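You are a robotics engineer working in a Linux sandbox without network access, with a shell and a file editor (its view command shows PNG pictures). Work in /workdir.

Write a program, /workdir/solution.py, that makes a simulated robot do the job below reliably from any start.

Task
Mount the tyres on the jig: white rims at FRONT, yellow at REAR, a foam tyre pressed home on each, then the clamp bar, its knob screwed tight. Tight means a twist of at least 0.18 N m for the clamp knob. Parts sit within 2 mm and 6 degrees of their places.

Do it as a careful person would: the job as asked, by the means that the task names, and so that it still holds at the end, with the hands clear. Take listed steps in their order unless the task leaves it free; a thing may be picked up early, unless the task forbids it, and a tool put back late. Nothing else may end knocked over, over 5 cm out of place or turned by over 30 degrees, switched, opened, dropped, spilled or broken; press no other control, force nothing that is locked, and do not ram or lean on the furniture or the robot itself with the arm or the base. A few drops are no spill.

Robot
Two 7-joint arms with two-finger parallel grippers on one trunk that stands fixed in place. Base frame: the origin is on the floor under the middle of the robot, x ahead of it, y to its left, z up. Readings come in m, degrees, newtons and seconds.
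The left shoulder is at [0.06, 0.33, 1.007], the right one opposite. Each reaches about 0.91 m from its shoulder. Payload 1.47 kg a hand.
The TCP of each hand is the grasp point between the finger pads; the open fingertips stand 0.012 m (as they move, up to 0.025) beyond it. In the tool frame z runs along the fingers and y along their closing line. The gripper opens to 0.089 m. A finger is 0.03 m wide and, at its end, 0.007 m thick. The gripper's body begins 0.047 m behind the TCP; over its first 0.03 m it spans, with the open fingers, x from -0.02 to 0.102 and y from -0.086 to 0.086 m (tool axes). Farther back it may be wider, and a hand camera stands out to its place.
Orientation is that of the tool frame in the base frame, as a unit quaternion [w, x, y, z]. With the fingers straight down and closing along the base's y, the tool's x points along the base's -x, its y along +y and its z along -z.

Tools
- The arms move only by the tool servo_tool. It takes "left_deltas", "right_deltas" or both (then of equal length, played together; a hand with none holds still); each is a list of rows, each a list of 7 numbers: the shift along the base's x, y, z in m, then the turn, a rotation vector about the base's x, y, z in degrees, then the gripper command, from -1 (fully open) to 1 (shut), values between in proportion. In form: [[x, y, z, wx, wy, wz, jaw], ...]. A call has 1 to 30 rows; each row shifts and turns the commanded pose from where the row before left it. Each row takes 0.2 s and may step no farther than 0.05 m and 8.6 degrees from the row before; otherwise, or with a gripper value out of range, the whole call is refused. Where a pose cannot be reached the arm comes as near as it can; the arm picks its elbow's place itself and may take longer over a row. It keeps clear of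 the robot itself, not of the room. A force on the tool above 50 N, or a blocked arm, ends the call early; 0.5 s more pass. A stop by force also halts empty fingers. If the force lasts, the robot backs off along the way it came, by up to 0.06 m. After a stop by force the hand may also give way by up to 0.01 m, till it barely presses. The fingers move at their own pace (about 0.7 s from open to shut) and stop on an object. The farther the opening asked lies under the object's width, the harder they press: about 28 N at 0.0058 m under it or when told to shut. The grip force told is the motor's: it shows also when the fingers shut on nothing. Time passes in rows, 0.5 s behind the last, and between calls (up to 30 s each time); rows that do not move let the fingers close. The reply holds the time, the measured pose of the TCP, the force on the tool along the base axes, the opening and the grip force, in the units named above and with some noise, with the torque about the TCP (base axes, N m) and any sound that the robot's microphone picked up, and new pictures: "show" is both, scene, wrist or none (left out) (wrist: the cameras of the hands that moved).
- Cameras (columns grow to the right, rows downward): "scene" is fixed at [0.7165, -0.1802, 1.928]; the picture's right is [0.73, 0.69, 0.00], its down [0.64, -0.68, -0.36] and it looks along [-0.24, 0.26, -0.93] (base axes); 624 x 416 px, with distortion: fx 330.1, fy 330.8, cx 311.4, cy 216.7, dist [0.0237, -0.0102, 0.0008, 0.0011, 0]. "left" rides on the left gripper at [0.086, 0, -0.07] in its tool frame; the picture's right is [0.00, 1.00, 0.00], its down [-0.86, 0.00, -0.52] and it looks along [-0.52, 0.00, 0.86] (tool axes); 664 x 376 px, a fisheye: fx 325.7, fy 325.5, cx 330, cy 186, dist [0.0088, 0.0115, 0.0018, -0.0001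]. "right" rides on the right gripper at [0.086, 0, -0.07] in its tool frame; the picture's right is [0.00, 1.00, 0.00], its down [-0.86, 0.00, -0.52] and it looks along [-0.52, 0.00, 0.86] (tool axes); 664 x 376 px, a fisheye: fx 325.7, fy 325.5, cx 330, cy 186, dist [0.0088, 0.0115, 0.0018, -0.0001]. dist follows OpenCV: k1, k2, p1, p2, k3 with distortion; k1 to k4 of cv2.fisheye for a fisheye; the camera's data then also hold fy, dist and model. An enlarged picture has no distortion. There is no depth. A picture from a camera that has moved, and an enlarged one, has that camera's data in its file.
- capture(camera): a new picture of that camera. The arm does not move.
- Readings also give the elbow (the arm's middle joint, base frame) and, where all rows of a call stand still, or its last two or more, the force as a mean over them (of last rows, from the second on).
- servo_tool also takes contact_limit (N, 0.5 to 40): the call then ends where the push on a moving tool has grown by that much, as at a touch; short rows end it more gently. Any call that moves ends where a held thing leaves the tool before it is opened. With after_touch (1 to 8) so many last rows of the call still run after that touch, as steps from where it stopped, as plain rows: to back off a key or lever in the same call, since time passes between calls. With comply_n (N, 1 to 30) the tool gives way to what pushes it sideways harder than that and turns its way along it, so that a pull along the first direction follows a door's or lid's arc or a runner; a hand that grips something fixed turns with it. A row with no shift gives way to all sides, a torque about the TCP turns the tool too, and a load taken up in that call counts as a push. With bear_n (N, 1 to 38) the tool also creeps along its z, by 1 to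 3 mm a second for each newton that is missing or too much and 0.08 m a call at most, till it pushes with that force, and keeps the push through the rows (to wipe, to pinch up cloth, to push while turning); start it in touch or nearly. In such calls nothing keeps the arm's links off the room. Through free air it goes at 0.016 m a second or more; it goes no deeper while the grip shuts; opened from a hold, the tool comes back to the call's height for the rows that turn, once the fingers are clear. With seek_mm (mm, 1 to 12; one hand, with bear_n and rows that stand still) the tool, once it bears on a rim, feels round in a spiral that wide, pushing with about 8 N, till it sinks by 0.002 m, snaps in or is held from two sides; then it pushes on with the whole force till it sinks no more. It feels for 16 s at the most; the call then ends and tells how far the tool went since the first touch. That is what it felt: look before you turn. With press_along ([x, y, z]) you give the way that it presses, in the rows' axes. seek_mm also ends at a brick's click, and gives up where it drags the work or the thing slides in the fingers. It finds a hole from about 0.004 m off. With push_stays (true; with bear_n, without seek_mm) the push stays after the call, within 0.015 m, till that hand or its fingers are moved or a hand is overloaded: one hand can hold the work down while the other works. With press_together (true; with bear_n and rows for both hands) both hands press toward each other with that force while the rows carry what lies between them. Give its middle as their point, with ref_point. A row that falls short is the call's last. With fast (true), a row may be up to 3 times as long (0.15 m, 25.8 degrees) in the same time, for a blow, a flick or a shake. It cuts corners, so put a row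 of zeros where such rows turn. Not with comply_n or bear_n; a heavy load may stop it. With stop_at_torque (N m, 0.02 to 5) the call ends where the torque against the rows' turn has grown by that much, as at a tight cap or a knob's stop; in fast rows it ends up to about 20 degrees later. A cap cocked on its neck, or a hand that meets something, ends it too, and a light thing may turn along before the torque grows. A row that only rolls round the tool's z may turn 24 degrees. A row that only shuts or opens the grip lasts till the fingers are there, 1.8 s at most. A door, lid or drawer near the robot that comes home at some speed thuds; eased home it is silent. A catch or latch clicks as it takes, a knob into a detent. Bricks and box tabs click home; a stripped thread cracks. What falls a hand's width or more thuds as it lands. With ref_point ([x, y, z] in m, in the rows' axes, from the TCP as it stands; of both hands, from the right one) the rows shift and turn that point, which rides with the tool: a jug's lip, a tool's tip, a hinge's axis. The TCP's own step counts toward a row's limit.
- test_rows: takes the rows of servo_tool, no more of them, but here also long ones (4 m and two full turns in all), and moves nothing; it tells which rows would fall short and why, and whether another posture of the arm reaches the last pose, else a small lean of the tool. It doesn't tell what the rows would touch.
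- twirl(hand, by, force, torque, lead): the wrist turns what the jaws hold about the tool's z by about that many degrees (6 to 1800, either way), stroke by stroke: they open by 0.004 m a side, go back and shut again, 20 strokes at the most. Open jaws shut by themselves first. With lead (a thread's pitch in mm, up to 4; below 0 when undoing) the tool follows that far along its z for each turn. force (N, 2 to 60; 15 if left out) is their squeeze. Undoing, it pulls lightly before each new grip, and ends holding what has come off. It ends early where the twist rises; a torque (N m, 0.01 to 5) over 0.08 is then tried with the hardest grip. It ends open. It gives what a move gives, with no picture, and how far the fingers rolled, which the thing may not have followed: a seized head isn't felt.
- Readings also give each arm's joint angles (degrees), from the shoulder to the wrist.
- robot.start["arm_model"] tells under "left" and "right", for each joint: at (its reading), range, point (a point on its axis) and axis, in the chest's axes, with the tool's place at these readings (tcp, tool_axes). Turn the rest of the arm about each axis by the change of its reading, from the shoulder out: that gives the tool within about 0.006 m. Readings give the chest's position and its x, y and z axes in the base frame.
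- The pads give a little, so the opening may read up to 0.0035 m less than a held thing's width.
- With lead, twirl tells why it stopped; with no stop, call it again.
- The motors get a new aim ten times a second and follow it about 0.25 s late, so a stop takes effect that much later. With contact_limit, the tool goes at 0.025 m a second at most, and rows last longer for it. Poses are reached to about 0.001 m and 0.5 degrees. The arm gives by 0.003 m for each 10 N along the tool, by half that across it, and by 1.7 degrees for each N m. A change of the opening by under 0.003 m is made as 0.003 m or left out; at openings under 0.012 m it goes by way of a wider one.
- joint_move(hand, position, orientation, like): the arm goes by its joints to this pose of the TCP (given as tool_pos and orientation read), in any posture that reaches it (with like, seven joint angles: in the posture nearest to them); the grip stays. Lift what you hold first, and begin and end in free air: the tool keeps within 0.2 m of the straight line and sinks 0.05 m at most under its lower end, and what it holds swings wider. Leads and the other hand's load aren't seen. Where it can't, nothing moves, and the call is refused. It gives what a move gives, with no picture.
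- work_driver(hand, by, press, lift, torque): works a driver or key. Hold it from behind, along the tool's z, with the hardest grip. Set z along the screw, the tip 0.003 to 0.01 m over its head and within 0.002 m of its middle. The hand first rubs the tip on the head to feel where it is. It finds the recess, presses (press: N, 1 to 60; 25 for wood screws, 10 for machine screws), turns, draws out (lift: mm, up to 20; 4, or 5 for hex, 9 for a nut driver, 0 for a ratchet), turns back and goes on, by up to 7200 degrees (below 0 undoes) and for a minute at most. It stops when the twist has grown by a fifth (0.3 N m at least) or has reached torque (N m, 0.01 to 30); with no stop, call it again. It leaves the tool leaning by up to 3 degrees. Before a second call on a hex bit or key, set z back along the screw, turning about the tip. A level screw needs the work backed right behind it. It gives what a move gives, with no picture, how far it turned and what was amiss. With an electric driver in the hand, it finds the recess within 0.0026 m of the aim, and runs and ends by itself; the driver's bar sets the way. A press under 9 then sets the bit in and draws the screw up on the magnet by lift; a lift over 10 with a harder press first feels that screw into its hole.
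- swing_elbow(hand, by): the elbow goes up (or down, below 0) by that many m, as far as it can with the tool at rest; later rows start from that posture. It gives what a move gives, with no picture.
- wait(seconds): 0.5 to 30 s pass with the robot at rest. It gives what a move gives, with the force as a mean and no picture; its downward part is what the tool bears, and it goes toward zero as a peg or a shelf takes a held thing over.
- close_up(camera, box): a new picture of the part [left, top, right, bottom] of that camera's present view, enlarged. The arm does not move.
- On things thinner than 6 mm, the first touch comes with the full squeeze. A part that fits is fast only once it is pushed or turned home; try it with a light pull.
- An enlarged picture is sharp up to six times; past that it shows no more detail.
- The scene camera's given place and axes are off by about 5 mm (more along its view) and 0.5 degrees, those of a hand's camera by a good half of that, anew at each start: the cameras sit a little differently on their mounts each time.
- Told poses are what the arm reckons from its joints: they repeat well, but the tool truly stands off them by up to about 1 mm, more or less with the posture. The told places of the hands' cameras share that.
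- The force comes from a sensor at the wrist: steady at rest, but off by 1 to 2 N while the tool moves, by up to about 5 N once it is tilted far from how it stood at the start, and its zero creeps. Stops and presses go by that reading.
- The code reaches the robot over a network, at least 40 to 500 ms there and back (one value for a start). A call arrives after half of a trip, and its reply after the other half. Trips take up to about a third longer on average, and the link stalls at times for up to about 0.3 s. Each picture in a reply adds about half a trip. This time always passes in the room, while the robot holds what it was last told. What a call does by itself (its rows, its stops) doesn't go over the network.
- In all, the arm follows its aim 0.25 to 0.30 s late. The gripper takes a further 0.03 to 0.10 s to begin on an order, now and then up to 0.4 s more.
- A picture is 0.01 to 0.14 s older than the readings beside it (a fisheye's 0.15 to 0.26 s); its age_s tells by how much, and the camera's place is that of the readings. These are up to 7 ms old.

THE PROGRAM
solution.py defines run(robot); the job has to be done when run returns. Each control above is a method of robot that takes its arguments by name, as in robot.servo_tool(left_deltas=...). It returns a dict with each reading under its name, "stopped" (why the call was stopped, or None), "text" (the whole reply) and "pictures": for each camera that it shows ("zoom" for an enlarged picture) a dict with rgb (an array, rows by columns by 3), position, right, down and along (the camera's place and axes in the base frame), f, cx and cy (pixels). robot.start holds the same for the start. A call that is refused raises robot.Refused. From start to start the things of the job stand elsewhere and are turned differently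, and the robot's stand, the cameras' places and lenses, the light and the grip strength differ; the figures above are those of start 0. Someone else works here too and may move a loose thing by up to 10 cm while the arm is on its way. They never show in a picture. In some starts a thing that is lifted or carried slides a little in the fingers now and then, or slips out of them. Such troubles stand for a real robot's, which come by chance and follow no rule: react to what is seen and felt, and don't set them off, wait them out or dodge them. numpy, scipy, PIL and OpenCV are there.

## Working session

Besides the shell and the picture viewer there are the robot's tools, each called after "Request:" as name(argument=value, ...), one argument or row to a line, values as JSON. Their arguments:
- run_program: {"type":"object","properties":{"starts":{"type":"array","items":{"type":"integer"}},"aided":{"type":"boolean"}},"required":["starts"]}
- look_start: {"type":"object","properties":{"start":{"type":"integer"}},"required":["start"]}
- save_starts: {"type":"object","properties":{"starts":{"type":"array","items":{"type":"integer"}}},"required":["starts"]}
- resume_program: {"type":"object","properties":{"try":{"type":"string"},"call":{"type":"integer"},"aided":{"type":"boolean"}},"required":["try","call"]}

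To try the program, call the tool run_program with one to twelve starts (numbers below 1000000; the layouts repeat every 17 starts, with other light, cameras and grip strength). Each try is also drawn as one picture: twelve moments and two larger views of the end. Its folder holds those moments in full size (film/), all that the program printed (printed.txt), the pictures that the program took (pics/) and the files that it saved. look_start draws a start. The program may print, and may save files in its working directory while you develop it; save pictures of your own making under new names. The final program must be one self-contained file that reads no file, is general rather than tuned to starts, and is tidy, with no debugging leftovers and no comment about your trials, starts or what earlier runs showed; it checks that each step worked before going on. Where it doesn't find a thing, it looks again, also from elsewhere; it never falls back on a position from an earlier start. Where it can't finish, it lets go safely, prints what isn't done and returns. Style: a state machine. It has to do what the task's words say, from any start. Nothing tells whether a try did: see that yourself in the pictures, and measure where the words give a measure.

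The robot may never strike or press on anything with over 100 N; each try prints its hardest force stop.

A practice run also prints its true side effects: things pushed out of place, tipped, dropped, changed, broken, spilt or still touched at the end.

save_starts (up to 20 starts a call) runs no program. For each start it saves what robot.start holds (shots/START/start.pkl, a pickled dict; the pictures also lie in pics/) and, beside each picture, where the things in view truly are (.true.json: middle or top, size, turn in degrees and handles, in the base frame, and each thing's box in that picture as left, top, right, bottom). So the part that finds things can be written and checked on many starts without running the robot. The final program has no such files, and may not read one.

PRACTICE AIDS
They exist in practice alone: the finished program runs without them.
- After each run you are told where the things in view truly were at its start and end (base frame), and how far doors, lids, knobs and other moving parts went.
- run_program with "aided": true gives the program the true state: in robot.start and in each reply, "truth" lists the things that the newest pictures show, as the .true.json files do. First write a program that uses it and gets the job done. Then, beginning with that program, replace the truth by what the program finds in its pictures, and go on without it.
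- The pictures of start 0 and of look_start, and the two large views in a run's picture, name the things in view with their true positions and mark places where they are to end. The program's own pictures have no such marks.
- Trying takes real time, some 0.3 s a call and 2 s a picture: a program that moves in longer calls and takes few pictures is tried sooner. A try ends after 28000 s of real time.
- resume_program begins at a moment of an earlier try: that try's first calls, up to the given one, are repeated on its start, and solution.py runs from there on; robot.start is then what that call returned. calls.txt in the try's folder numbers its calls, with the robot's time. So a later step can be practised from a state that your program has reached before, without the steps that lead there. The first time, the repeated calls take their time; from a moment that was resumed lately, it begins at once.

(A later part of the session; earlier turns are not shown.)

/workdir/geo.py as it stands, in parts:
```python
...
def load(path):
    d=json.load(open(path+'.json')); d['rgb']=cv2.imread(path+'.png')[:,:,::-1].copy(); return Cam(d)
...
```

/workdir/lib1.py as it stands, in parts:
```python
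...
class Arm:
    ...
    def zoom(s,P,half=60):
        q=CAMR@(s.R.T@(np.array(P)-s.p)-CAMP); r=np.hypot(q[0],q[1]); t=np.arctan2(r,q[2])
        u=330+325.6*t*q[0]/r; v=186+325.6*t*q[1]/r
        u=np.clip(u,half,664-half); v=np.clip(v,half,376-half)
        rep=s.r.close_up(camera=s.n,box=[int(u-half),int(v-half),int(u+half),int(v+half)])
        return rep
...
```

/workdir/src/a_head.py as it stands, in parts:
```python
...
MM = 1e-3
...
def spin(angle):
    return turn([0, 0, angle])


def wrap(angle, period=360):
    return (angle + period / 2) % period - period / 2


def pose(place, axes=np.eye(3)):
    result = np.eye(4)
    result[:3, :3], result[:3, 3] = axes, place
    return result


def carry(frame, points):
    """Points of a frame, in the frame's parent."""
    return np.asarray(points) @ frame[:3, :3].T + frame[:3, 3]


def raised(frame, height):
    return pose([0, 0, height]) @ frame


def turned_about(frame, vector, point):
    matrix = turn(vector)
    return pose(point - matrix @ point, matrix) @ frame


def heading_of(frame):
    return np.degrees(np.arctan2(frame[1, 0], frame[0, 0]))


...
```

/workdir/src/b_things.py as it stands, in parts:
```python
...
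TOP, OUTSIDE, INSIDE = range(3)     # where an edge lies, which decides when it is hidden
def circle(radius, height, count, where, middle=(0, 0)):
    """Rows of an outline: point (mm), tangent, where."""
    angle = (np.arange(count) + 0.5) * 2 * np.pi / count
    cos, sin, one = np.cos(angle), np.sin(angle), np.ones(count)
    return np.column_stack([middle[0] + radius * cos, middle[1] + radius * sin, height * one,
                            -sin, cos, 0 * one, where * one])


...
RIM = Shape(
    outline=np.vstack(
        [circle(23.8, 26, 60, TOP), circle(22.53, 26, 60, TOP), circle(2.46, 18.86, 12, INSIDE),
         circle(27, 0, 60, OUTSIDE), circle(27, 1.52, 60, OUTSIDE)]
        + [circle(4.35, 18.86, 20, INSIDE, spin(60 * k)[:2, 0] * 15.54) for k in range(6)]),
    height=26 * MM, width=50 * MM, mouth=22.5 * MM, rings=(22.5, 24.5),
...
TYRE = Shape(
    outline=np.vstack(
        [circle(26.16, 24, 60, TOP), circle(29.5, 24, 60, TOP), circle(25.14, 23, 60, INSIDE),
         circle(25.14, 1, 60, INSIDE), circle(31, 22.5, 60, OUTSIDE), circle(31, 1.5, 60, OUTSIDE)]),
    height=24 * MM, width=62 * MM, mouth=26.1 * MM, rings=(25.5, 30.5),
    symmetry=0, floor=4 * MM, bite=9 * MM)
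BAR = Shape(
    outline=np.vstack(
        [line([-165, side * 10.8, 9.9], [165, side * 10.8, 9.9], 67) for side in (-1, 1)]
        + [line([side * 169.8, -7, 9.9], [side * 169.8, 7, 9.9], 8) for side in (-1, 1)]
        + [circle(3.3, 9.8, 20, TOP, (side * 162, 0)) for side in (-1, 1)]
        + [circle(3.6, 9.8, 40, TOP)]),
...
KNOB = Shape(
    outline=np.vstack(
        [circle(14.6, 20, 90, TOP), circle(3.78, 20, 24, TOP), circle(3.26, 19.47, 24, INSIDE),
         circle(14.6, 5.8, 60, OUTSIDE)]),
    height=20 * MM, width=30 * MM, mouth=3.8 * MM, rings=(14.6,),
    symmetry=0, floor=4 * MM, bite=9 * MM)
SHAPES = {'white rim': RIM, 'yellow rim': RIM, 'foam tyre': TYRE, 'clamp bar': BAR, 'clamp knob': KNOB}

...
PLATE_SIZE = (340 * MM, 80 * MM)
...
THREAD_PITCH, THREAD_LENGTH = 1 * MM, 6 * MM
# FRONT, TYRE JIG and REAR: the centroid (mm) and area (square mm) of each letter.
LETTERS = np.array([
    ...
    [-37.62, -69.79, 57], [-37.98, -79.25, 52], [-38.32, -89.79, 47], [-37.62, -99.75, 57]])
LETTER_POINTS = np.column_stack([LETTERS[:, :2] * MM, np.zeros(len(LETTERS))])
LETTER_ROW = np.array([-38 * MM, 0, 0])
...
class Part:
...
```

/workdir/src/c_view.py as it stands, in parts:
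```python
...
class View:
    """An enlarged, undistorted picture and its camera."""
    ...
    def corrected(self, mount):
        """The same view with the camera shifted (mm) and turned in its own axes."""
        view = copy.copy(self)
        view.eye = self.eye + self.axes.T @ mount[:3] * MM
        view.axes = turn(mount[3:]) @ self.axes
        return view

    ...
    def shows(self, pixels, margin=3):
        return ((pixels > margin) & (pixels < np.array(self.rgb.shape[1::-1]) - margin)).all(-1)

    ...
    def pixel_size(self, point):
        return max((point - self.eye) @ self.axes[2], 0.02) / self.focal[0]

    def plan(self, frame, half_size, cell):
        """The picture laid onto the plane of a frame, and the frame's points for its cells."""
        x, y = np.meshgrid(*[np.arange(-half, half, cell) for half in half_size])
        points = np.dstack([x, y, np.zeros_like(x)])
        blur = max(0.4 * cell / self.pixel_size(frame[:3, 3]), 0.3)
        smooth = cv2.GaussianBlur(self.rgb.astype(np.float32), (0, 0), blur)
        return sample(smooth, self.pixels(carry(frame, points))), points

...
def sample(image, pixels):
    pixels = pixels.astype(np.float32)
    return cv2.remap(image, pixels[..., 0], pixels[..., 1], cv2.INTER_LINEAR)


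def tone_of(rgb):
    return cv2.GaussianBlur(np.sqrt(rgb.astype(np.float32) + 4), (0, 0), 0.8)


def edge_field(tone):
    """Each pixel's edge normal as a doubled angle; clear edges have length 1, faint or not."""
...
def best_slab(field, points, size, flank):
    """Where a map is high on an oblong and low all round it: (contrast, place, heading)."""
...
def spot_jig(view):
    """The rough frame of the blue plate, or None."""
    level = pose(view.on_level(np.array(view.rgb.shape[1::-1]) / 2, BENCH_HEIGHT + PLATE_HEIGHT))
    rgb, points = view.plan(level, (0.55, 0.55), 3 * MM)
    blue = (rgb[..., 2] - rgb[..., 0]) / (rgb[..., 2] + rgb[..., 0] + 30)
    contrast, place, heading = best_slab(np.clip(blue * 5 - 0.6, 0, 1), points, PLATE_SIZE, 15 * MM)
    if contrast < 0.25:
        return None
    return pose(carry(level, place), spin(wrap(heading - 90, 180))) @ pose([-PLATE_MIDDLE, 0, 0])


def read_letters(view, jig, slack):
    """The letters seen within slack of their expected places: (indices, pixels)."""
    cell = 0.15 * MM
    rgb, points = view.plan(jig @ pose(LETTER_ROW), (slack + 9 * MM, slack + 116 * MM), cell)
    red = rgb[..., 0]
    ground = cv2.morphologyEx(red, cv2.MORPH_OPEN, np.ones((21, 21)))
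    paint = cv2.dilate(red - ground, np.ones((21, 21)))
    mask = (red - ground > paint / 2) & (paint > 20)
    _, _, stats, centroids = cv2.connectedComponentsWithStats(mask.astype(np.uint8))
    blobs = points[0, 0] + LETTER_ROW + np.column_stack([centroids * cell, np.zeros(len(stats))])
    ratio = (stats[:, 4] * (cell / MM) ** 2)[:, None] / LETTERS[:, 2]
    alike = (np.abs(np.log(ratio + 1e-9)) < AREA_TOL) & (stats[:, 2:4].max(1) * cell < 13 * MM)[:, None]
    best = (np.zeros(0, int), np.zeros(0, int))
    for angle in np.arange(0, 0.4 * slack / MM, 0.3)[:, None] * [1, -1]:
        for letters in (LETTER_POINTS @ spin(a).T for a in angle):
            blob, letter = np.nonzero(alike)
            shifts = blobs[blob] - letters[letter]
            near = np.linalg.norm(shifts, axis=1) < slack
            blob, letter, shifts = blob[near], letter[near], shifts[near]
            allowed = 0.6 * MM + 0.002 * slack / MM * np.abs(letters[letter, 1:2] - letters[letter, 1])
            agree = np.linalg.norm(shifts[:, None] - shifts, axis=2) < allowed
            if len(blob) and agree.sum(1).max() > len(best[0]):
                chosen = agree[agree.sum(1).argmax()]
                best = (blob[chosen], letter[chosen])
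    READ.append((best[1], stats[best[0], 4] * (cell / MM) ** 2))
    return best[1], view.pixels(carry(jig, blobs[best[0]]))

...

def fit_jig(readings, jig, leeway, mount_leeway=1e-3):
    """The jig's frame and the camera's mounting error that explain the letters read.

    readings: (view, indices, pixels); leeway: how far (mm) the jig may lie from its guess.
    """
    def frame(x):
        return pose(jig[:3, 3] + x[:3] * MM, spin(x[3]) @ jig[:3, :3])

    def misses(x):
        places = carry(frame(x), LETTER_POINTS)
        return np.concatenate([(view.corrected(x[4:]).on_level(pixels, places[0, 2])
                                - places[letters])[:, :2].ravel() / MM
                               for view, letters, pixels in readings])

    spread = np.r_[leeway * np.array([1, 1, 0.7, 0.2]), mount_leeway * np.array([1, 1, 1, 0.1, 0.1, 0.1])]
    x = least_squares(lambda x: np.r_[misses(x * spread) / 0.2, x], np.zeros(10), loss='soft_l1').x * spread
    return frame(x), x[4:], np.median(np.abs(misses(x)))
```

View /workdir/v/m.png

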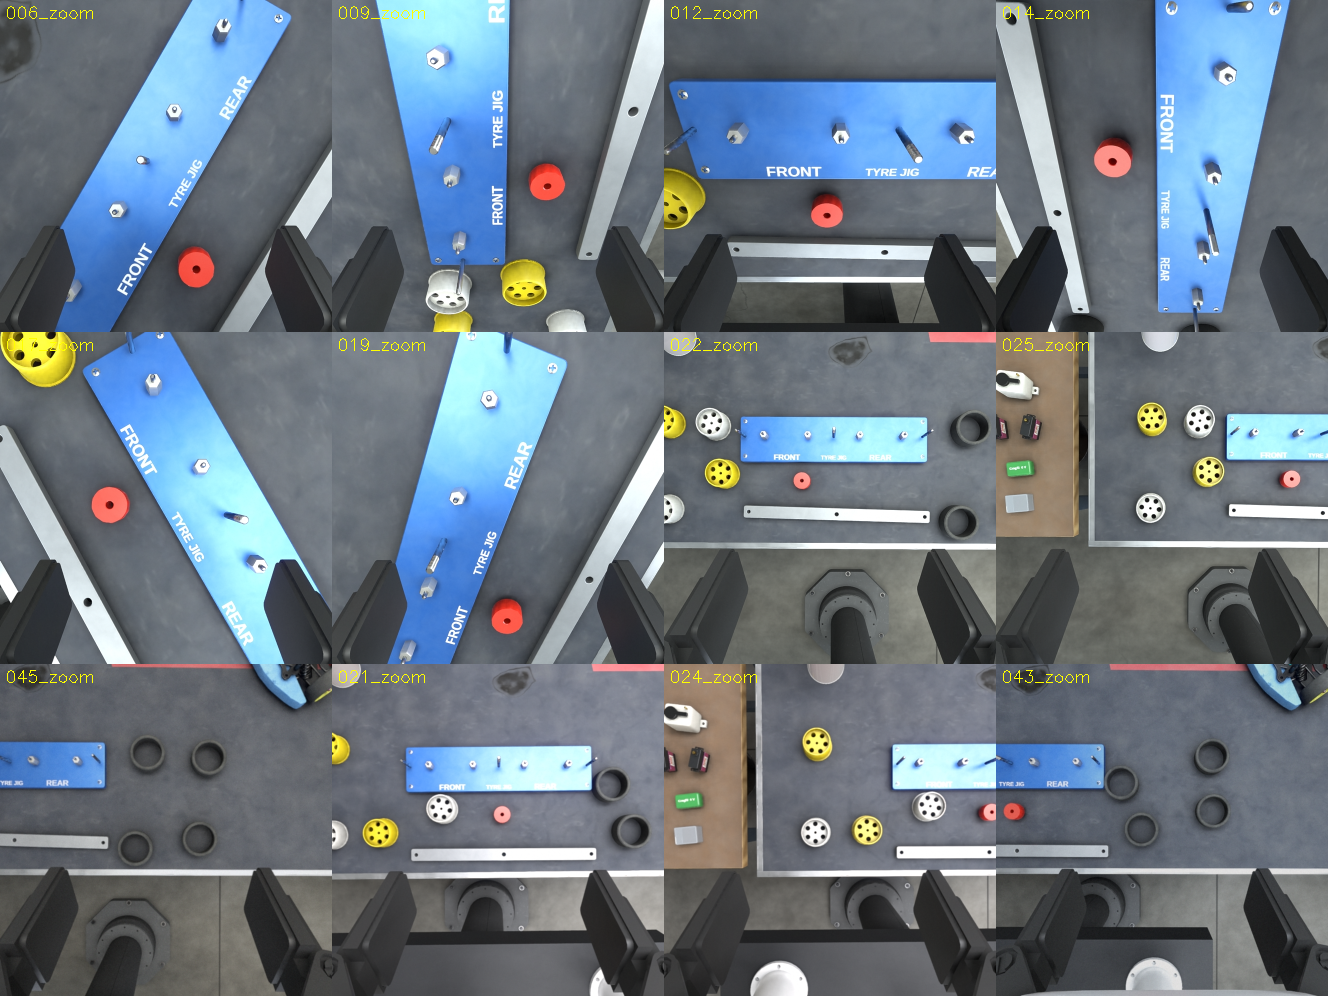

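```bash
cd /workdir; python3 - <<'EOF'
s=open('src/c_view.py').read()
a=s.index("    blue = (rgb[..., 2] - rgb"); b=s.index("    if contrast < 0.25")
s=s[:a]+"""    blue = rgb[..., 2] - rgb[..., 0] / 2
    contrast, place, heading = best_slab(np.clip(blue / 70 - 1, 0, 1), points, PLATE_SIZE, 15 * MM)
"""+s[b:]
a=s.index("    alike = (np.abs"); b=s.index("def fit_jig")
s=s[:a]+'''    blob, letter = np.nonzero((np.abs(np.log(ratio + 1e-9)) < 0.25)
                              & (stats[:, 2:4].max(1) * cell < 13 * MM)[:, None]
                              & (np.linalg.norm(blobs[:, None] - LETTER_POINTS, axis=2) < slack))
    # Any two matches fix a shift, turn and scale; keep the one that most others agree with.
    seen, known = blobs[blob] @ [1, 1j, 0], LETTER_POINTS[letter] @ [1, 1j, 0]
    first, second = np.nonzero(letter[:, None] < letter)
    factor = (seen[second] - seen[first]) / (known[second] - known[first])
    agree = np.abs(seen[first, None] + factor[:, None] * (known - known[first, None]) - seen) < 0.6 * MM
    agree &= (np.abs(factor - 1) < 0.01 + 3 * slack)[:, None]
    chosen = agree[agree.sum(1).argmax()] if agree.any() else []
    READ.append((letter[chosen], stats[blob[chosen], 4] * (cell / MM) ** 2))
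    return letter[chosen], view.pixels(carry(jig, blobs[blob[chosen]]))

READ = []

'''+s[b:]
open('src/c_view.py','w').write(s)
s=open('src/b_things.py').read()
a=s.index('# FRONT, TYRE JIG'); b=s.index('LETTER_POINTS')
s=s[:a]+'''# FRONT, TYRE JIG and REAR: the centroid (mm) and area (square mm) of the letters that stand alone.
LETTERS = np.array([
    [-37.00, 106.00, 39], [-37.58, 96.24, 56], [-37.92, 85.57, 53], [-37.94, 75.23, 49],
    [-36.64, 65.97, 32], [-38.19, 6.90, 34], [-38.44, 0.04, 30], [-38.77, -10.05, 20],
    [-38.42, -13.81, 12], [-38.54, -19.01, 31], [-37.62, -69.79, 57], [-37.98, -79.25, 51],
    [-38.32, -89.79, 47], [-37.62, -99.75, 57]])
'''+s[b:]
open('src/b_things.py','w').write(s)
EOF
cat > src/d_parts.py <<'EOF'

# ---------------------------------------------------------------- finding the parts

def outline_seen(view, shape, frame):
    """The outline's points that the camera can see (part's frame), their pixels and edge normals."""
    points, tangents, where = shape.outline[:, :3] * MM, shape.outline[:, 3:6], shape.outline[:, 6]
    sight = carry(np.linalg.inv(frame), view.eye) - points
    crossing = points + sight * ((shape.height - points[:, 2]) / sight[:, 2])[:, None]
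    pixels = view.pixels(carry(frame, points))
    visible = view.shows(pixels) & np.select(
        [where == OUTSIDE, where == INSIDE],
        [(points * sight)[:, :2].sum(1) > 0, np.linalg.norm(crossing[:, :2], axis=1) < shape.mouth - 0.4 * MM],
        True)
    along = view.pixels(carry(frame, points + tangents * 0.1 * MM)) - pixels
    normals = along[:, ::-1] * [1, -1] / (np.linalg.norm(along, axis=1, keepdims=True) + 1e-9)
    return points[visible], pixels[visible], normals[visible]


def support(view, field, shape, frame, shifts=np.zeros((1, 3))):
    """For each shift of the part, how well the picture's edges bear its outline out (1 at best)."""
    points, _, normals = outline_seen(view, shape, frame)
    if len(points) < 0.2 * len(shape.outline):
        return np.zeros(len(shifts))
    doubled = np.column_stack([normals[:, 0] ** 2 - normals[:, 1] ** 2, 2 * normals.prod(1)])
    found = sample(field, view.pixels(carry(frame, points) + shifts[:, None]))
    return (found * doubled).sum(2).mean(1)


def nearest_edges(view, pixels, normals, window):
    """For each outline pixel the likeliest edge along its normal, and whether there is one."""
    offsets = np.arange(-window - 1, window + 1.01, 0.5)
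    profile = sample(view.tone, pixels[:, None] + normals[:, None] * offsets[:, None])
    slope = np.linalg.norm(profile[:, 2:] - profile[:, :-2], axis=2)
    before, at, after = slope[:, :-2], slope[:, 1:-1], slope[:, 2:]
    merit = np.sqrt(at) * np.exp(-0.5 * (offsets[2:-2] / (0.6 * window)) ** 2)
    merit *= (at > before) & (at >= after) & (at > 0.1)
    exact = offsets[2:-2] + 0.25 * (before - after) / np.minimum(before - 2 * at + after, -1e-6)
    best = exact[np.arange(len(pixels)), merit.argmax(1)]
    return pixels + normals * best[:, None], merit.max(1) > 0


def locate(view, shape, guess, leeway, heading=0.0):
    """Fit a part to a picture: (frame, support).

    leeway: how far it may be off its guess along (mm) and about the level axes that face heading.
    """
    axes, middle = spin(heading), carry(guess, [0, 0, shape.height / 2])
    leeway = np.array(leeway, float)

    def frame(x):
        return pose(axes @ x[:3] * MM) @ turned_about(guess, axes @ x[3:], middle)

    pixel = view.pixel_size(middle) / MM
    step = max(0.8, 1.5 * pixel)
    swing = np.degrees(step * MM / max(shape.width / 2, shape.length / 4))
    turns = leeway[3:] * [1, 1, shape.symmetry > 0]
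    shifts, turns = grid(leeway[:3], step), grid(turns, 2 * swing)
    field = cv2.GaussianBlur(view.edges, (0, 0), 0.5 * step / pixel)
    scores = np.array([support(view, field, shape, frame(np.r_[0, 0, 0, t]), shifts @ axes.T * MM) for t in turns])
    fits = []
    for _ in range(3):
        t, s = np.unravel_index(scores.argmax(), scores.shape)
        x = np.r_[shifts[s], turns[t]]
        scores[:, np.linalg.norm(shifts - shifts[s], axis=1) < 1.9 * step] = -1
        for window in (4, 3, 2, 2):
            points, pixels, normals = outline_seen(view, shape, frame(x))
            if len(points) < 10:
                break
            edges, found = nearest_edges(view, pixels, normals, window)

            def misses(x):
                off = ((view.pixels(carry(frame(x), points)) - edges) * normals).sum(1)[found] * 5 / window
                return np.r_[np.sign(off) * np.sqrt(np.log1p(off ** 2)), x / leeway]

            x = least_squares(misses, x, max_nfev=8).x
        fits.append((frame(x), support(view, view.edges, shape, frame(x))[0]))
    return max(fits, key=lambda fit: fit[1])


def grid(spans, step):
    """All points, step apart, of a box round zero."""
    sides = [np.arange(-(span // step), span // step + 1) * step for span in spans]
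    return np.stack(np.meshgrid(*sides), -1).reshape(-1, len(spans))


def name_by_colour(view, shape, frame):
    """The name that suits a fitted part's colour, or None."""
    radius = {RIM: 9, TYRE: 28, KNOB: 9, BAR: 7}[shape]
    face, around = (np.median(sample(view.rgb, view.pixels(carry(frame, ring[None, :, :3] * MM)))[0], axis=0)
                    for ring in (circle(radius, shape.height / MM - 7 * (shape is RIM), 40, TOP),
                                 circle(60, 0, 60, TOP)))
    red, green, blue = face
    pale = face.min() > 0.7 * face.max()
    if shape is RIM and blue < 0.75 * min(red, green):
        return 'yellow rim'
    if shape in (RIM, BAR) and pale and green > 1.15 * around[1]:
        return 'white rim' if shape is RIM else 'clamp bar'
    if shape is TYRE and pale and green < 1.6 * around[1]:
        return 'foam tyre'
    if shape is KNOB and max(green, blue) < 0.8 * red:
        return 'clamp knob'
    return None


def likely_places(view, shape, area, half_size):
    """Rough frames of whatever resembles a shape on an area of the bench."""
    level = raised(area, shape.height)
    if shape is BAR:
        rgb, points = view.plan(level, half_size, 2 * MM)
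        grey = rgb.min(2)
        ground = np.median(grey[grey > 0]) if grey.any() else 1.0
        contrast, place, heading = best_slab(np.clip(2 * grey / ground - 2.3, 0, 1), points,
                                             (BAR.length + BAR.width, BAR.width), 6 * MM)
        return [area @ pose(place, spin(heading))] if contrast > 0.15 else []
    rgb, points = view.plan(level, half_size, 1 * MM)
    field = edge_field(tone_of(rgb))
    spots = grid([34, 34], 1).reshape(69, 69, 2) @ [1, 1j]
    kernel = sum(np.exp(-0.5 * (np.abs(spots) - radius) ** 2) for radius in shape.rings)
    kernel = kernel * np.exp(2j * np.angle(spots)) / kernel.sum()
    match = cv2.filter2D(field[..., 0], -1, kernel.real) + cv2.filter2D(field[..., 1], -1, kernel.imag)
    peaks = (match == cv2.dilate(match, np.ones((25, 25)))) & (match > 0.25)
    return [area @ pose(place) for place in points[peaks][np.argsort(-match[peaks])[:10]]]


def find_parts(view, shapes, area, half_size):
    """The parts that stand on an area of the bench, each with its support."""
    found = []
    for shape in shapes:
        for guess in likely_places(view, shape, area, half_size):
            if name_by_colour(view, shape, guess):
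                leeway = (8, 8, 1, 0.3, 0.3, 2) if shape is BAR else (2.5, 2.5, 1, 0.3, 0.3, 30)
                frame, score = locate(view, shape, guess, leeway)
                name = name_by_colour(view, shape, frame)
                if name and score > FOUND:
                    found.append((Part(name, frame), score))
    return found

FOUND=0.1
EOF
cat src/a_head.py src/b_things.py src/c_view.py src/d_parts.py src/e_arm.py src/x_collect.py > solution.py
cat > ev1.py <<'EOF'
import sys,glob,json,pickle,time; sys.path.insert(0,'/workdir')
from solution import *
np.set_printoptions(precision=1,suppress=True,linewidth=170)
def ld(p):
    p=p[:-4] if p.endswith('.png') else p
    d=json.load(open(p+'.json')); d['rgb']=cv2.imread(p+'.png')[:,:,::-1].copy(); return d
def truth(s):
    T=json.load(open(glob.glob(f'shots/{s%17}/pics/*scene*.true.json')[0]))['things']
    return [t for t in T if t['name'] in SHAPES]
if __name__=='__main__':
  for d in sys.argv[1:]:
    s=int(d.split('start')[1].strip('/')); Z=sorted(glob.glob(d+'/pics/*zoom.png')); T=truth(s)
    if len(Z)<16: print(d,spot_jig(View(ld(Z[0])))); continue
    seen=set()
    for i,arm,y in ((7,'left',0),(8,'left',0.28),(15,'right',-0.28)):
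        j,m=pickle.load(open(f'{d}/{arm}.pkl','rb')); v=View(ld(Z[i])).corrected(m); t0=time.time()
        F=find_parts(v,[RIM,TYRE,KNOB]+([BAR] if y==0 else []),j@pose([-0.02,y,-0.012]),(0.2,0.3))
        out=[]
        for p,sc in F:
            c=carry(p.frame,[0,0,p.shape.height/2]); k=min(range(10),key=lambda k:np.linalg.norm(c-T[k]['centre'])); t=T[k]
            e=(c-t['centre'])*1e3
            if t['name']!=p.name or np.linalg.norm(e)>6: out.append(f'FALSE {p.name} {sc:.2f} {(c-j[:3,3])*1e3}')
            else:
                seen.add(k); out.append(f"{p.name[:1]+p.name.split()[1][0]} {sc:.2f} {e}"+(f" {wrap(heading_of(p.frame)-t['yaw'],p.shape.symmetry):.0f}" if p.shape.symmetry else ''))
        print(s,arm[0],f'{time.time()-t0:.1f}s',' | '.join(out))
    if len(seen)<10: print('   MISSED',[T[k] for k in range(10) if k not in seen])
EOF
python3 ev1.py runs/014_start*
```

```text
0 l 1.0s yr 0.96 [2.5 0.  1.2] -2 | wr 0.90 [ 2.6 -0.1  3.7] 0 | FALSE white rim 0.16 [161.  273.1   0.8] | FALSE white rim 0.30 [-134.3  290.5    1.3] | ft 0.88 [2.5 0.6 1.6] | ft 0.89 [ 2.4 -0.5  1.4] | FALSE foam tyre 0.32 [151.7 -26.3   0.1] | FALSE foam tyre 0.30 [-78.5  -1.2   0.4] | ck 0.99 [ 2.6 -0.1  3.3] | cb 0.96 [ 2.1 -0.1  1.8] -1
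0 l 1.1s yr 0.96 [2.2 1.1 1.5] -1 | yr 0.96 [2.2 1.  1.6] -0 | wr 0.94 [ 2.   1.  -0.8] 1 | wr 0.93 [2.6 1.6 1.9] -1 | FALSE white rim 0.30 [ 82.  553.6   1.2] | FALSE white rim 0.18 [160.5 291.9   1.3] | FALSE foam tyre 0.75 [-84.4 156.5   0.1] | FALSE foam tyre 0.84 [-136.5  316.4    0.1] | FALSE foam tyre 0.70 [ 42.  213.7  -0.1] | FALSE foam tyre 0.40 [ 80.4 552.3   0.1] | FALSE foam tyre 0.35 [-63.  534.6   0. ] | FALSE foam tyre 0.37 [  4.9 522.3   0.1] | FALSE foam tyre 0.26 [-78.   15.1   0.1] | FALSE foam tyre 0.16 [-215.4   32.8    0.1] | FALSE clamp knob 0.52 [-92.3   5.3  -2.1]
0 r 0.8s ft 0.89 [-0.4  2.3 -0.2] | ft 0.84 [-0.7  1.9 -0.7] | ft 0.89 [ 0.1  2.6 -0.3] | ft 0.87 [-0.3  2.8 -0.8] | FALSE foam tyre 0.36 [-82.4  -6.6  -0. ] | FALSE foam tyre 0.31 [-104.2   -9.4    0.6] | FALSE foam tyre 0.34 [148.3 -41.3   0.3] | FALSE foam tyre 0.33 [ 118.6 -510.1    0.1] | FALSE foam tyre 0.22 [-220.4 -402.5    0.4] | ck 0.93 [-0.7  0.3  1.3] | FALSE clamp knob 0.23 [ 178.5 -194.8   -2. ]
runs/014_start1 [[1.  0.  0.  0.6]
 [0.  1.  0.  0.1]
 [0.  0.  1.  0.8]
 [0.  0.  0.  1. ]]
10 l 1.2s yr 0.95 [0.3 1.2 2.1] -0 | wr 0.92 [0.5 1.8 0.5] -1 | FALSE white rim 0.34 [-130.5  285.6    1.2] | FALSE yellow rim 0.30 [ 20.4 284.8   0.2] | ft 0.88 [-0.5  2.1  1.5] | ft 0.89 [-1.4  1.1  1.6] | FALSE foam tyre 0.55 [   3.5 -228.4    0.6] | FALSE foam tyre 0.60 [-133.9  296.3    0.1] | FALSE foam tyre 0.33 [-74.8  45.4   0.4] | FALSE foam tyre 0.32 [-73.2  66.4   0. ] | FALSE foam tyre 0.30 [151.  -26.6   0.1] | ck 0.98 [0.1 0.6 2.9] | cb 0.96 [-0.7  1.2  1.1] -1
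10 l 1.2s yr 0.96 [0.6 1.1 2. ] -1 | wr 0.94 [1.4 1.4 0.9] -0 | yr 0.95 [0.6 1.5 1.8] -0 | wr 0.91 [0.5 1.2 1.8] -0 | FALSE white rim 0.30 [ 84.7 553.4   0.8] | FALSE white rim 0.19 [161.3 292.    1.4] | FALSE white rim 0.31 [-26.1 152.4   1.5] | FALSE foam tyre 0.79 [-69.5 206.6   1.2] | FALSE foam tyre 0.87 [-134.6  309.6    0.1] | FALSE foam tyre 0.64 [ 16.2 223.    1.4] | FALSE foam tyre 0.42 [ 82.7 551.6   0. ] | FALSE foam tyre 0.39 [  5.1 525.2   0.1] | FALSE foam tyre 0.33 [-58.8 536.9   0.2] | FALSE foam tyre 0.34 [-72.1  66.8   0.2] | FALSE foam tyre 0.25 [-93.6  65.9   0.5] | ck 0.96 [0.7 0.9 1.8]
10 r 0.7s ft 0.86 [-0.3  1.1 -0.9] | ft 0.84 [-1.   1.4 -1.6] | ft 0.85 [ 0.1  1.2 -0.4] | ft 0.84 [-0.5  1.1 -1.8] | FALSE foam tyre 0.29 [ 118.9 -512.7    0.4] | FALSE foam tyre 0.35 [149.5 -40.4   0.3] | FALSE foam tyre 0.23 [-219. -403.    0.] | FALSE foam tyre 0.21 [ 141.4 -545.2    0. ] | FALSE foam tyre 0.15 [-219.3 -351.5    0.4]
runs/014_start2 [[1.  0.  0.  0.6]
 [0.  1.  0.  0.1]
 [0.  0.  1.  0.8]
 [0.  0.  0.  1. ]]
3 l 1.1s yr 0.95 [-0.6 -0.3  2.6] -0 | wr 0.95 [-0.9  0.2  0.9] -0 | wr 0.92 [-0.6 -0.7  2.7] 1 | FALSE white rim 0.18 [162.7 268.8   1.1] | ft 0.86 [-1.6  0.1  1.8] | ft 0.83 [-2.  -0.6  2.2] | FALSE foam tyre 0.79 [-104.1  117.4   -0.2] | FALSE foam tyre 0.35 [149.9 -27.6   0.1] | FALSE foam tyre 0.16 [-221.1  192.     0.1] | ck 0.97 [-0.7 -0.3  3.3] | cb 0.97 [-1.7 -0.1  1.2] -0
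3 l 1.1s yr 0.95 [-1.1 -0.1  2.5] 0 | yr 0.96 [-1.5  0.1  0.7] -0 | wr 0.95 [-1.3 -0.4  1.6] -0 | wr 0.94 [-1.7  0.   1.5] 0 | FALSE white rim 0.29 [ 81.1 550.6   2.3] | FALSE white rim 0.18 [162.4 282.3   0.8] | FALSE foam tyre 0.84 [-119.2  225.1    0.1] | FALSE foam tyre 0.72 [ 31.7 220.8   0.1] | FALSE foam tyre 0.64 [-105.1  123.6   -0.1] | FALSE foam tyre 0.37 [ 80.5 546.2   0.3] | FALSE foam tyre 0.34 [-61.1 533.5   0.2] | FALSE foam tyre 0.36 [165.3 287.9   0.1] | FALSE foam tyre 0.20 [-216.5   31.7    0.8] | ck 0.96 [-1.4 -0.4  1.7]
3 r 0.7s ft 0.85 [-0.8 -0.3 -1.1] | ft 0.89 [-0.6 -0.9 -1. ] | ft 0.81 [-0.7 -0.3 -0.9] | ft 0.85 [-0.6 -0.4 -0.5] | FALSE foam tyre 0.38 [149.2 -40.1   0.4] | FALSE foam tyre 0.31 [ 120.3 -507.     0. ] | FALSE foam tyre 0.24 [ 142.3 -544.5   -0.1] | FALSE foam tyre 0.17 [-219.5 -467.8   -0.1] | FALSE foam tyre 0.17 [-220.9 -403.4    0.6] | FALSE clamp knob 0.34 [-106.5   10.3   -2. ]
5 l 1.1s yr 0.92 [-0.5  1.  -0.4] 2 | wr 0.91 [-0.9  1.   3.1] -0 | FALSE yellow rim 0.29 [ 27.9 286.    1.8] | FALSE white rim 0.15 [162.6 269.4   0.8] | FALSE white rim 0.29 [-123.7  289.5    1.4] | ft 0.90 [-1.3  0.7  0.6] | FALSE foam tyre 0.79 [-77.2 104.5  -0. ] | ft 0.87 [-1.3  0.5  0.3] | FALSE foam tyre 0.61 [-123.7 -223.1    0.2] | FALSE foam tyre 0.32 [150.6 -26.9  -0.1] | FALSE foam tyre 0.39 [-79.    0.4   1.1] | ck 0.99 [-1.3  0.6  4.2] | cb 0.96 [-1.   1.5  2.1] -0
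5 l 1.1s yr 0.95 [-2.2 -1.  -0.1] -2 | yr 0.93 [-2.3 -0.4 -1.6] 1 | wr 0.91 [-1.2  0.6  2.6] 1 | wr 0.92 [-2.2 -0.1  0.1] -0 | FALSE white rim 0.29 [ 79.1 549.6   1.2] | FALSE white rim 0.29 [-29.4 151.7   1.3] | FALSE white rim 0.24 [145.9  -7.6   0.1] | FALSE foam tyre 0.84 [-121.5  219.    -0. ] | FALSE foam tyre 0.86 [-127.   312.8    0.1] | FALSE foam tyre 0.66 [-80.7 109.4   0. ] | FALSE foam tyre 0.41 [  2.  520.4   0.8] | FALSE foam tyre 0.36 [ 77.3 546.3   0.4] | FALSE foam tyre 0.34 [-63.2 533.9  -0.1] | FALSE foam tyre 0.29 [-79.7  11.9   0.4] | FALSE foam tyre 0.44 [164.3 288.3   0.1] | FALSE clamp knob 0.49 [-91.9   2.5  -2.3]
5 r 0.7s ft 0.88 [-0.   0.  -0.8] | ft 0.88 [-0.1  0.1  0.1] | FALSE foam tyre 0.76 [ -89.6 -364.7   -0.1] | ft 0.89 [-1.3 -0.2 -1. ] | FALSE foam tyre 0.34 [151.3 -40.2   0.1] | FALSE foam tyre 0.31 [ 119.  -512.3    0.8] | FALSE foam tyre 0.30 [-76.9 -14.8   1.3] | FALSE foam tyre 0.12 [-226.9 -549.6   -0.1] | ck 0.96 [ 0.5 -1.   1.2]
   MISSED [{'name': 'foam tyre', 'centre': [0.447, -0.441, 0.832], 'size': [0.062, 0.062, 0.024], 'yaw': -89.0, 'tilt': 0, 'foot_top_z': [0.82, 0.844], 'box': [224, 336, 251, 364]}]
```

```bash
cd /workdir && ls && wc -l src/* && cat src/a_head.py src/b_things.py
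```

```text
ev1.py
geo.py
kin.py
lib0.py
lib1.py
mont.py
mount3.npy
mount3b.npy
obs3.pkl
pics
runs
shots
solution.py
src
start0
t1.py
t10.py
t11.py
t12.py
t2.py
t3.py
t4.py
t5.py
t6.py
t7.py
t8.py
t9.py
v
   78 src/a_head.py
   91 src/b_things.py
  150 src/c_view.py
  138 src/d_parts.py
  136 src/e_arm.py
   27 src/x_collect.py
  620 total
"""Mount four rims, four foam tyres, the clamp bar and its knob on the tyre jig.

Each hand camera is calibrated on the jig's lettering. Every part is then found,
picked up, measured in the fingers against that lettering, lowered by feel and
checked. Lengths are in metres, angles in degrees, poses are 4 x 4 matrices.
"""
import copy
import enum
import functools
from dataclasses import dataclass

import cv2
import numpy as np
from scipy.optimize import least_squares
from scipy.spatial.transform import Rotation

MM = 1e-3


class Trouble(Exception):
    """A step did not work."""


# ---------------------------------------------------------------- geometry

def turn(vector):
    return Rotation.from_rotvec(vector, degrees=True).as_matrix()


def turn_vector(matrix):
    return Rotation.from_matrix(matrix).as_rotvec(degrees=True)


def spin(angle):
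    return turn([0, 0, angle])


def wrap(angle, period=360):
    return (angle + period / 2) % period - period / 2


def pose(place, axes=np.eye(3)):
    result = np.eye(4)
    result[:3, :3], result[:3, 3] = axes, place
    return result


def carry(frame, points):
    """Points of a frame, in the frame's parent."""
    return np.asarray(points) @ frame[:3, :3].T + frame[:3, 3]


def raised(frame, height):
    return pose([0, 0, height]) @ frame


def turned_about(frame, vector, point):
    matrix = turn(vector)
    return pose(point - matrix @ point, matrix) @ frame


def heading_of(frame):
    return np.degrees(np.arctan2(frame[1, 0], frame[0, 0]))


def tilt_of(frame):
    return np.degrees(np.arccos(np.clip(frame[2, 2], -1, 1)))


def apart(first, second):
    """Level distance between two poses."""
    return np.linalg.norm(first[:2, 3] - second[:2, 3])


def attitude(heading, lean):
    """Tool axes: the camera stands toward heading and the fingers lean that way."""
    return spin(heading) @ turn([0, -lean, 0]) @ np.diag([1.0, -1.0, -1.0])


# ---------------------------------------------------------------- the things

TOP, OUTSIDE, INSIDE = range(3)     # where an edge lies, which decides when it is hidden


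def circle(radius, height, count, where, middle=(0, 0)):
    """Rows of an outline: point (mm), tangent, where."""
    angle = (np.arange(count) + 0.5) * 2 * np.pi / count
    cos, sin, one = np.cos(angle), np.sin(angle), np.ones(count)
    return np.column_stack([middle[0] + radius * cos, middle[1] + radius * sin, height * one,
                            -sin, cos, 0 * one, where * one])


def line(start, end, count):
    rest = np.r_[np.subtract(end, start) / np.linalg.norm(np.subtract(end, start)), TOP]
    return np.column_stack([np.linspace(start, end, count), np.tile(rest, (count, 1))])


@dataclass(frozen=True, eq=False)
class Shape:
    """A part's measures. Its frame lies in the middle of its underside."""
    outline: np.ndarray
    height: float
    width: float            # between the fingers
    mouth: float            # radius of the opening through which inner edges show
    rings: tuple            # radii of the top face's edges
    symmetry: float         # it looks the same when turned by this much; 0 if round
    floor: float            # the fingertips stay this far above its underside
    bite: float             # from the fingertips to the middle of the grip
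    length: float = 0.0     # of its straight middle line, along its x


RIM = Shape(
    outline=np.vstack(
        [circle(23.8, 26, 60, TOP), circle(22.53, 26, 60, TOP), circle(2.46, 18.86, 12, INSIDE),
         circle(27, 0, 60, OUTSIDE), circle(27, 1.52, 60, OUTSIDE)]
        + [circle(4.35, 18.86, 20, INSIDE, spin(60 * k)[:2, 0] * 15.54) for k in range(6)]),
    height=26 * MM, width=50 * MM, mouth=22.5 * MM, rings=(22.5, 24.5),
    symmetry=60, floor=5 * MM, bite=9 * MM)
TYRE = Shape(
    outline=np.vstack(
        [circle(26.16, 24, 60, TOP), circle(29.5, 24, 60, TOP), circle(25.14, 23, 60, INSIDE),
         circle(25.14, 1, 60, INSIDE), circle(31, 22.5, 60, OUTSIDE), circle(31, 1.5, 60, OUTSIDE)]),
    height=24 * MM, width=62 * MM, mouth=26.1 * MM, rings=(25.5, 30.5),
    symmetry=0, floor=4 * MM, bite=9 * MM)
BAR = Shape(
    outline=np.vstack(
        [line([-165, side * 10.8, 9.9], [165, side * 10.8, 9.9], 67) for side in (-1, 1)]
        + [line([side * 169.8, -7, 9.9], [side * 169.8, 7, 9.9], 8) for side in (-1, 1)]
        + [circle(3.3, 9.8, 20, TOP, (side * 162, 0)) for side in (-1, 1)]
        + [circle(3.6, 9.8, 40, TOP)]),
    height=10 * MM, width=22 * MM, mouth=0.0, rings=(),
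    symmetry=180, floor=2 * MM, bite=4 * MM, length=318 * MM)
KNOB = Shape(
    outline=np.vstack(
        [circle(14.6, 20, 90, TOP), circle(3.78, 20, 24, TOP), circle(3.26, 19.47, 24, INSIDE),
         circle(14.6, 5.8, 60, OUTSIDE)]),
    height=20 * MM, width=30 * MM, mouth=3.8 * MM, rings=(14.6,),
    symmetry=0, floor=4 * MM, bite=9 * MM)
SHAPES = {'white rim': RIM, 'yellow rim': RIM, 'foam tyre': TYRE, 'clamp bar': BAR, 'clamp knob': KNOB}

# The jig's frame lies on its plate at the foot of the stud, with y toward FRONT.
PLATE_SIZE = (340 * MM, 80 * MM)
PLATE_MIDDLE = -4.5 * MM
PLATE_HEIGHT = 12 * MM
STUD_TOP, PIN_TOP, AXLE_TOP, WHEEL_TOP = 49.5 * MM, 39.5 * MM, 22 * MM, 26 * MM
PIN_Y = 162 * MM
PEGS = {'FRONT outer': 124.3 * MM, 'FRONT inner': 46.1 * MM,
        'REAR inner': -46.1 * MM, 'REAR outer': -124.3 * MM}
THREAD_PITCH, THREAD_LENGTH = 1 * MM, 6 * MM
# FRONT, TYRE JIG and REAR: the centroid (mm) and area (square mm) of the letters that stand alone.
LETTERS = np.array([
    [-37.00, 106.00, 39], [-37.58, 96.24, 56], [-37.92, 85.57, 53], [-37.94, 75.23, 49],
    [-36.64, 65.97, 32], [-38.19, 6.90, 34], [-38.44, 0.04, 30], [-38.77, -10.05, 20],
    [-38.42, -13.81, 12], [-38.54, -19.01, 31], [-37.62, -69.79, 57], [-37.98, -79.25, 51],
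    [-38.32, -89.79, 47], [-37.62, -99.75, 57]])
LETTER_POINTS = np.column_stack([LETTERS[:, :2] * MM, np.zeros(len(LETTERS))])
LETTER_ROW = np.array([-38 * MM, 0, 0])
BENCH_HEIGHT = 0.82     # only to rectify the first pictures; the calibration measures it


@dataclass(eq=False)
class Part:
    name: str
    frame: np.ndarray

    @property
    def shape(self):
        return SHAPES[self.name]
```

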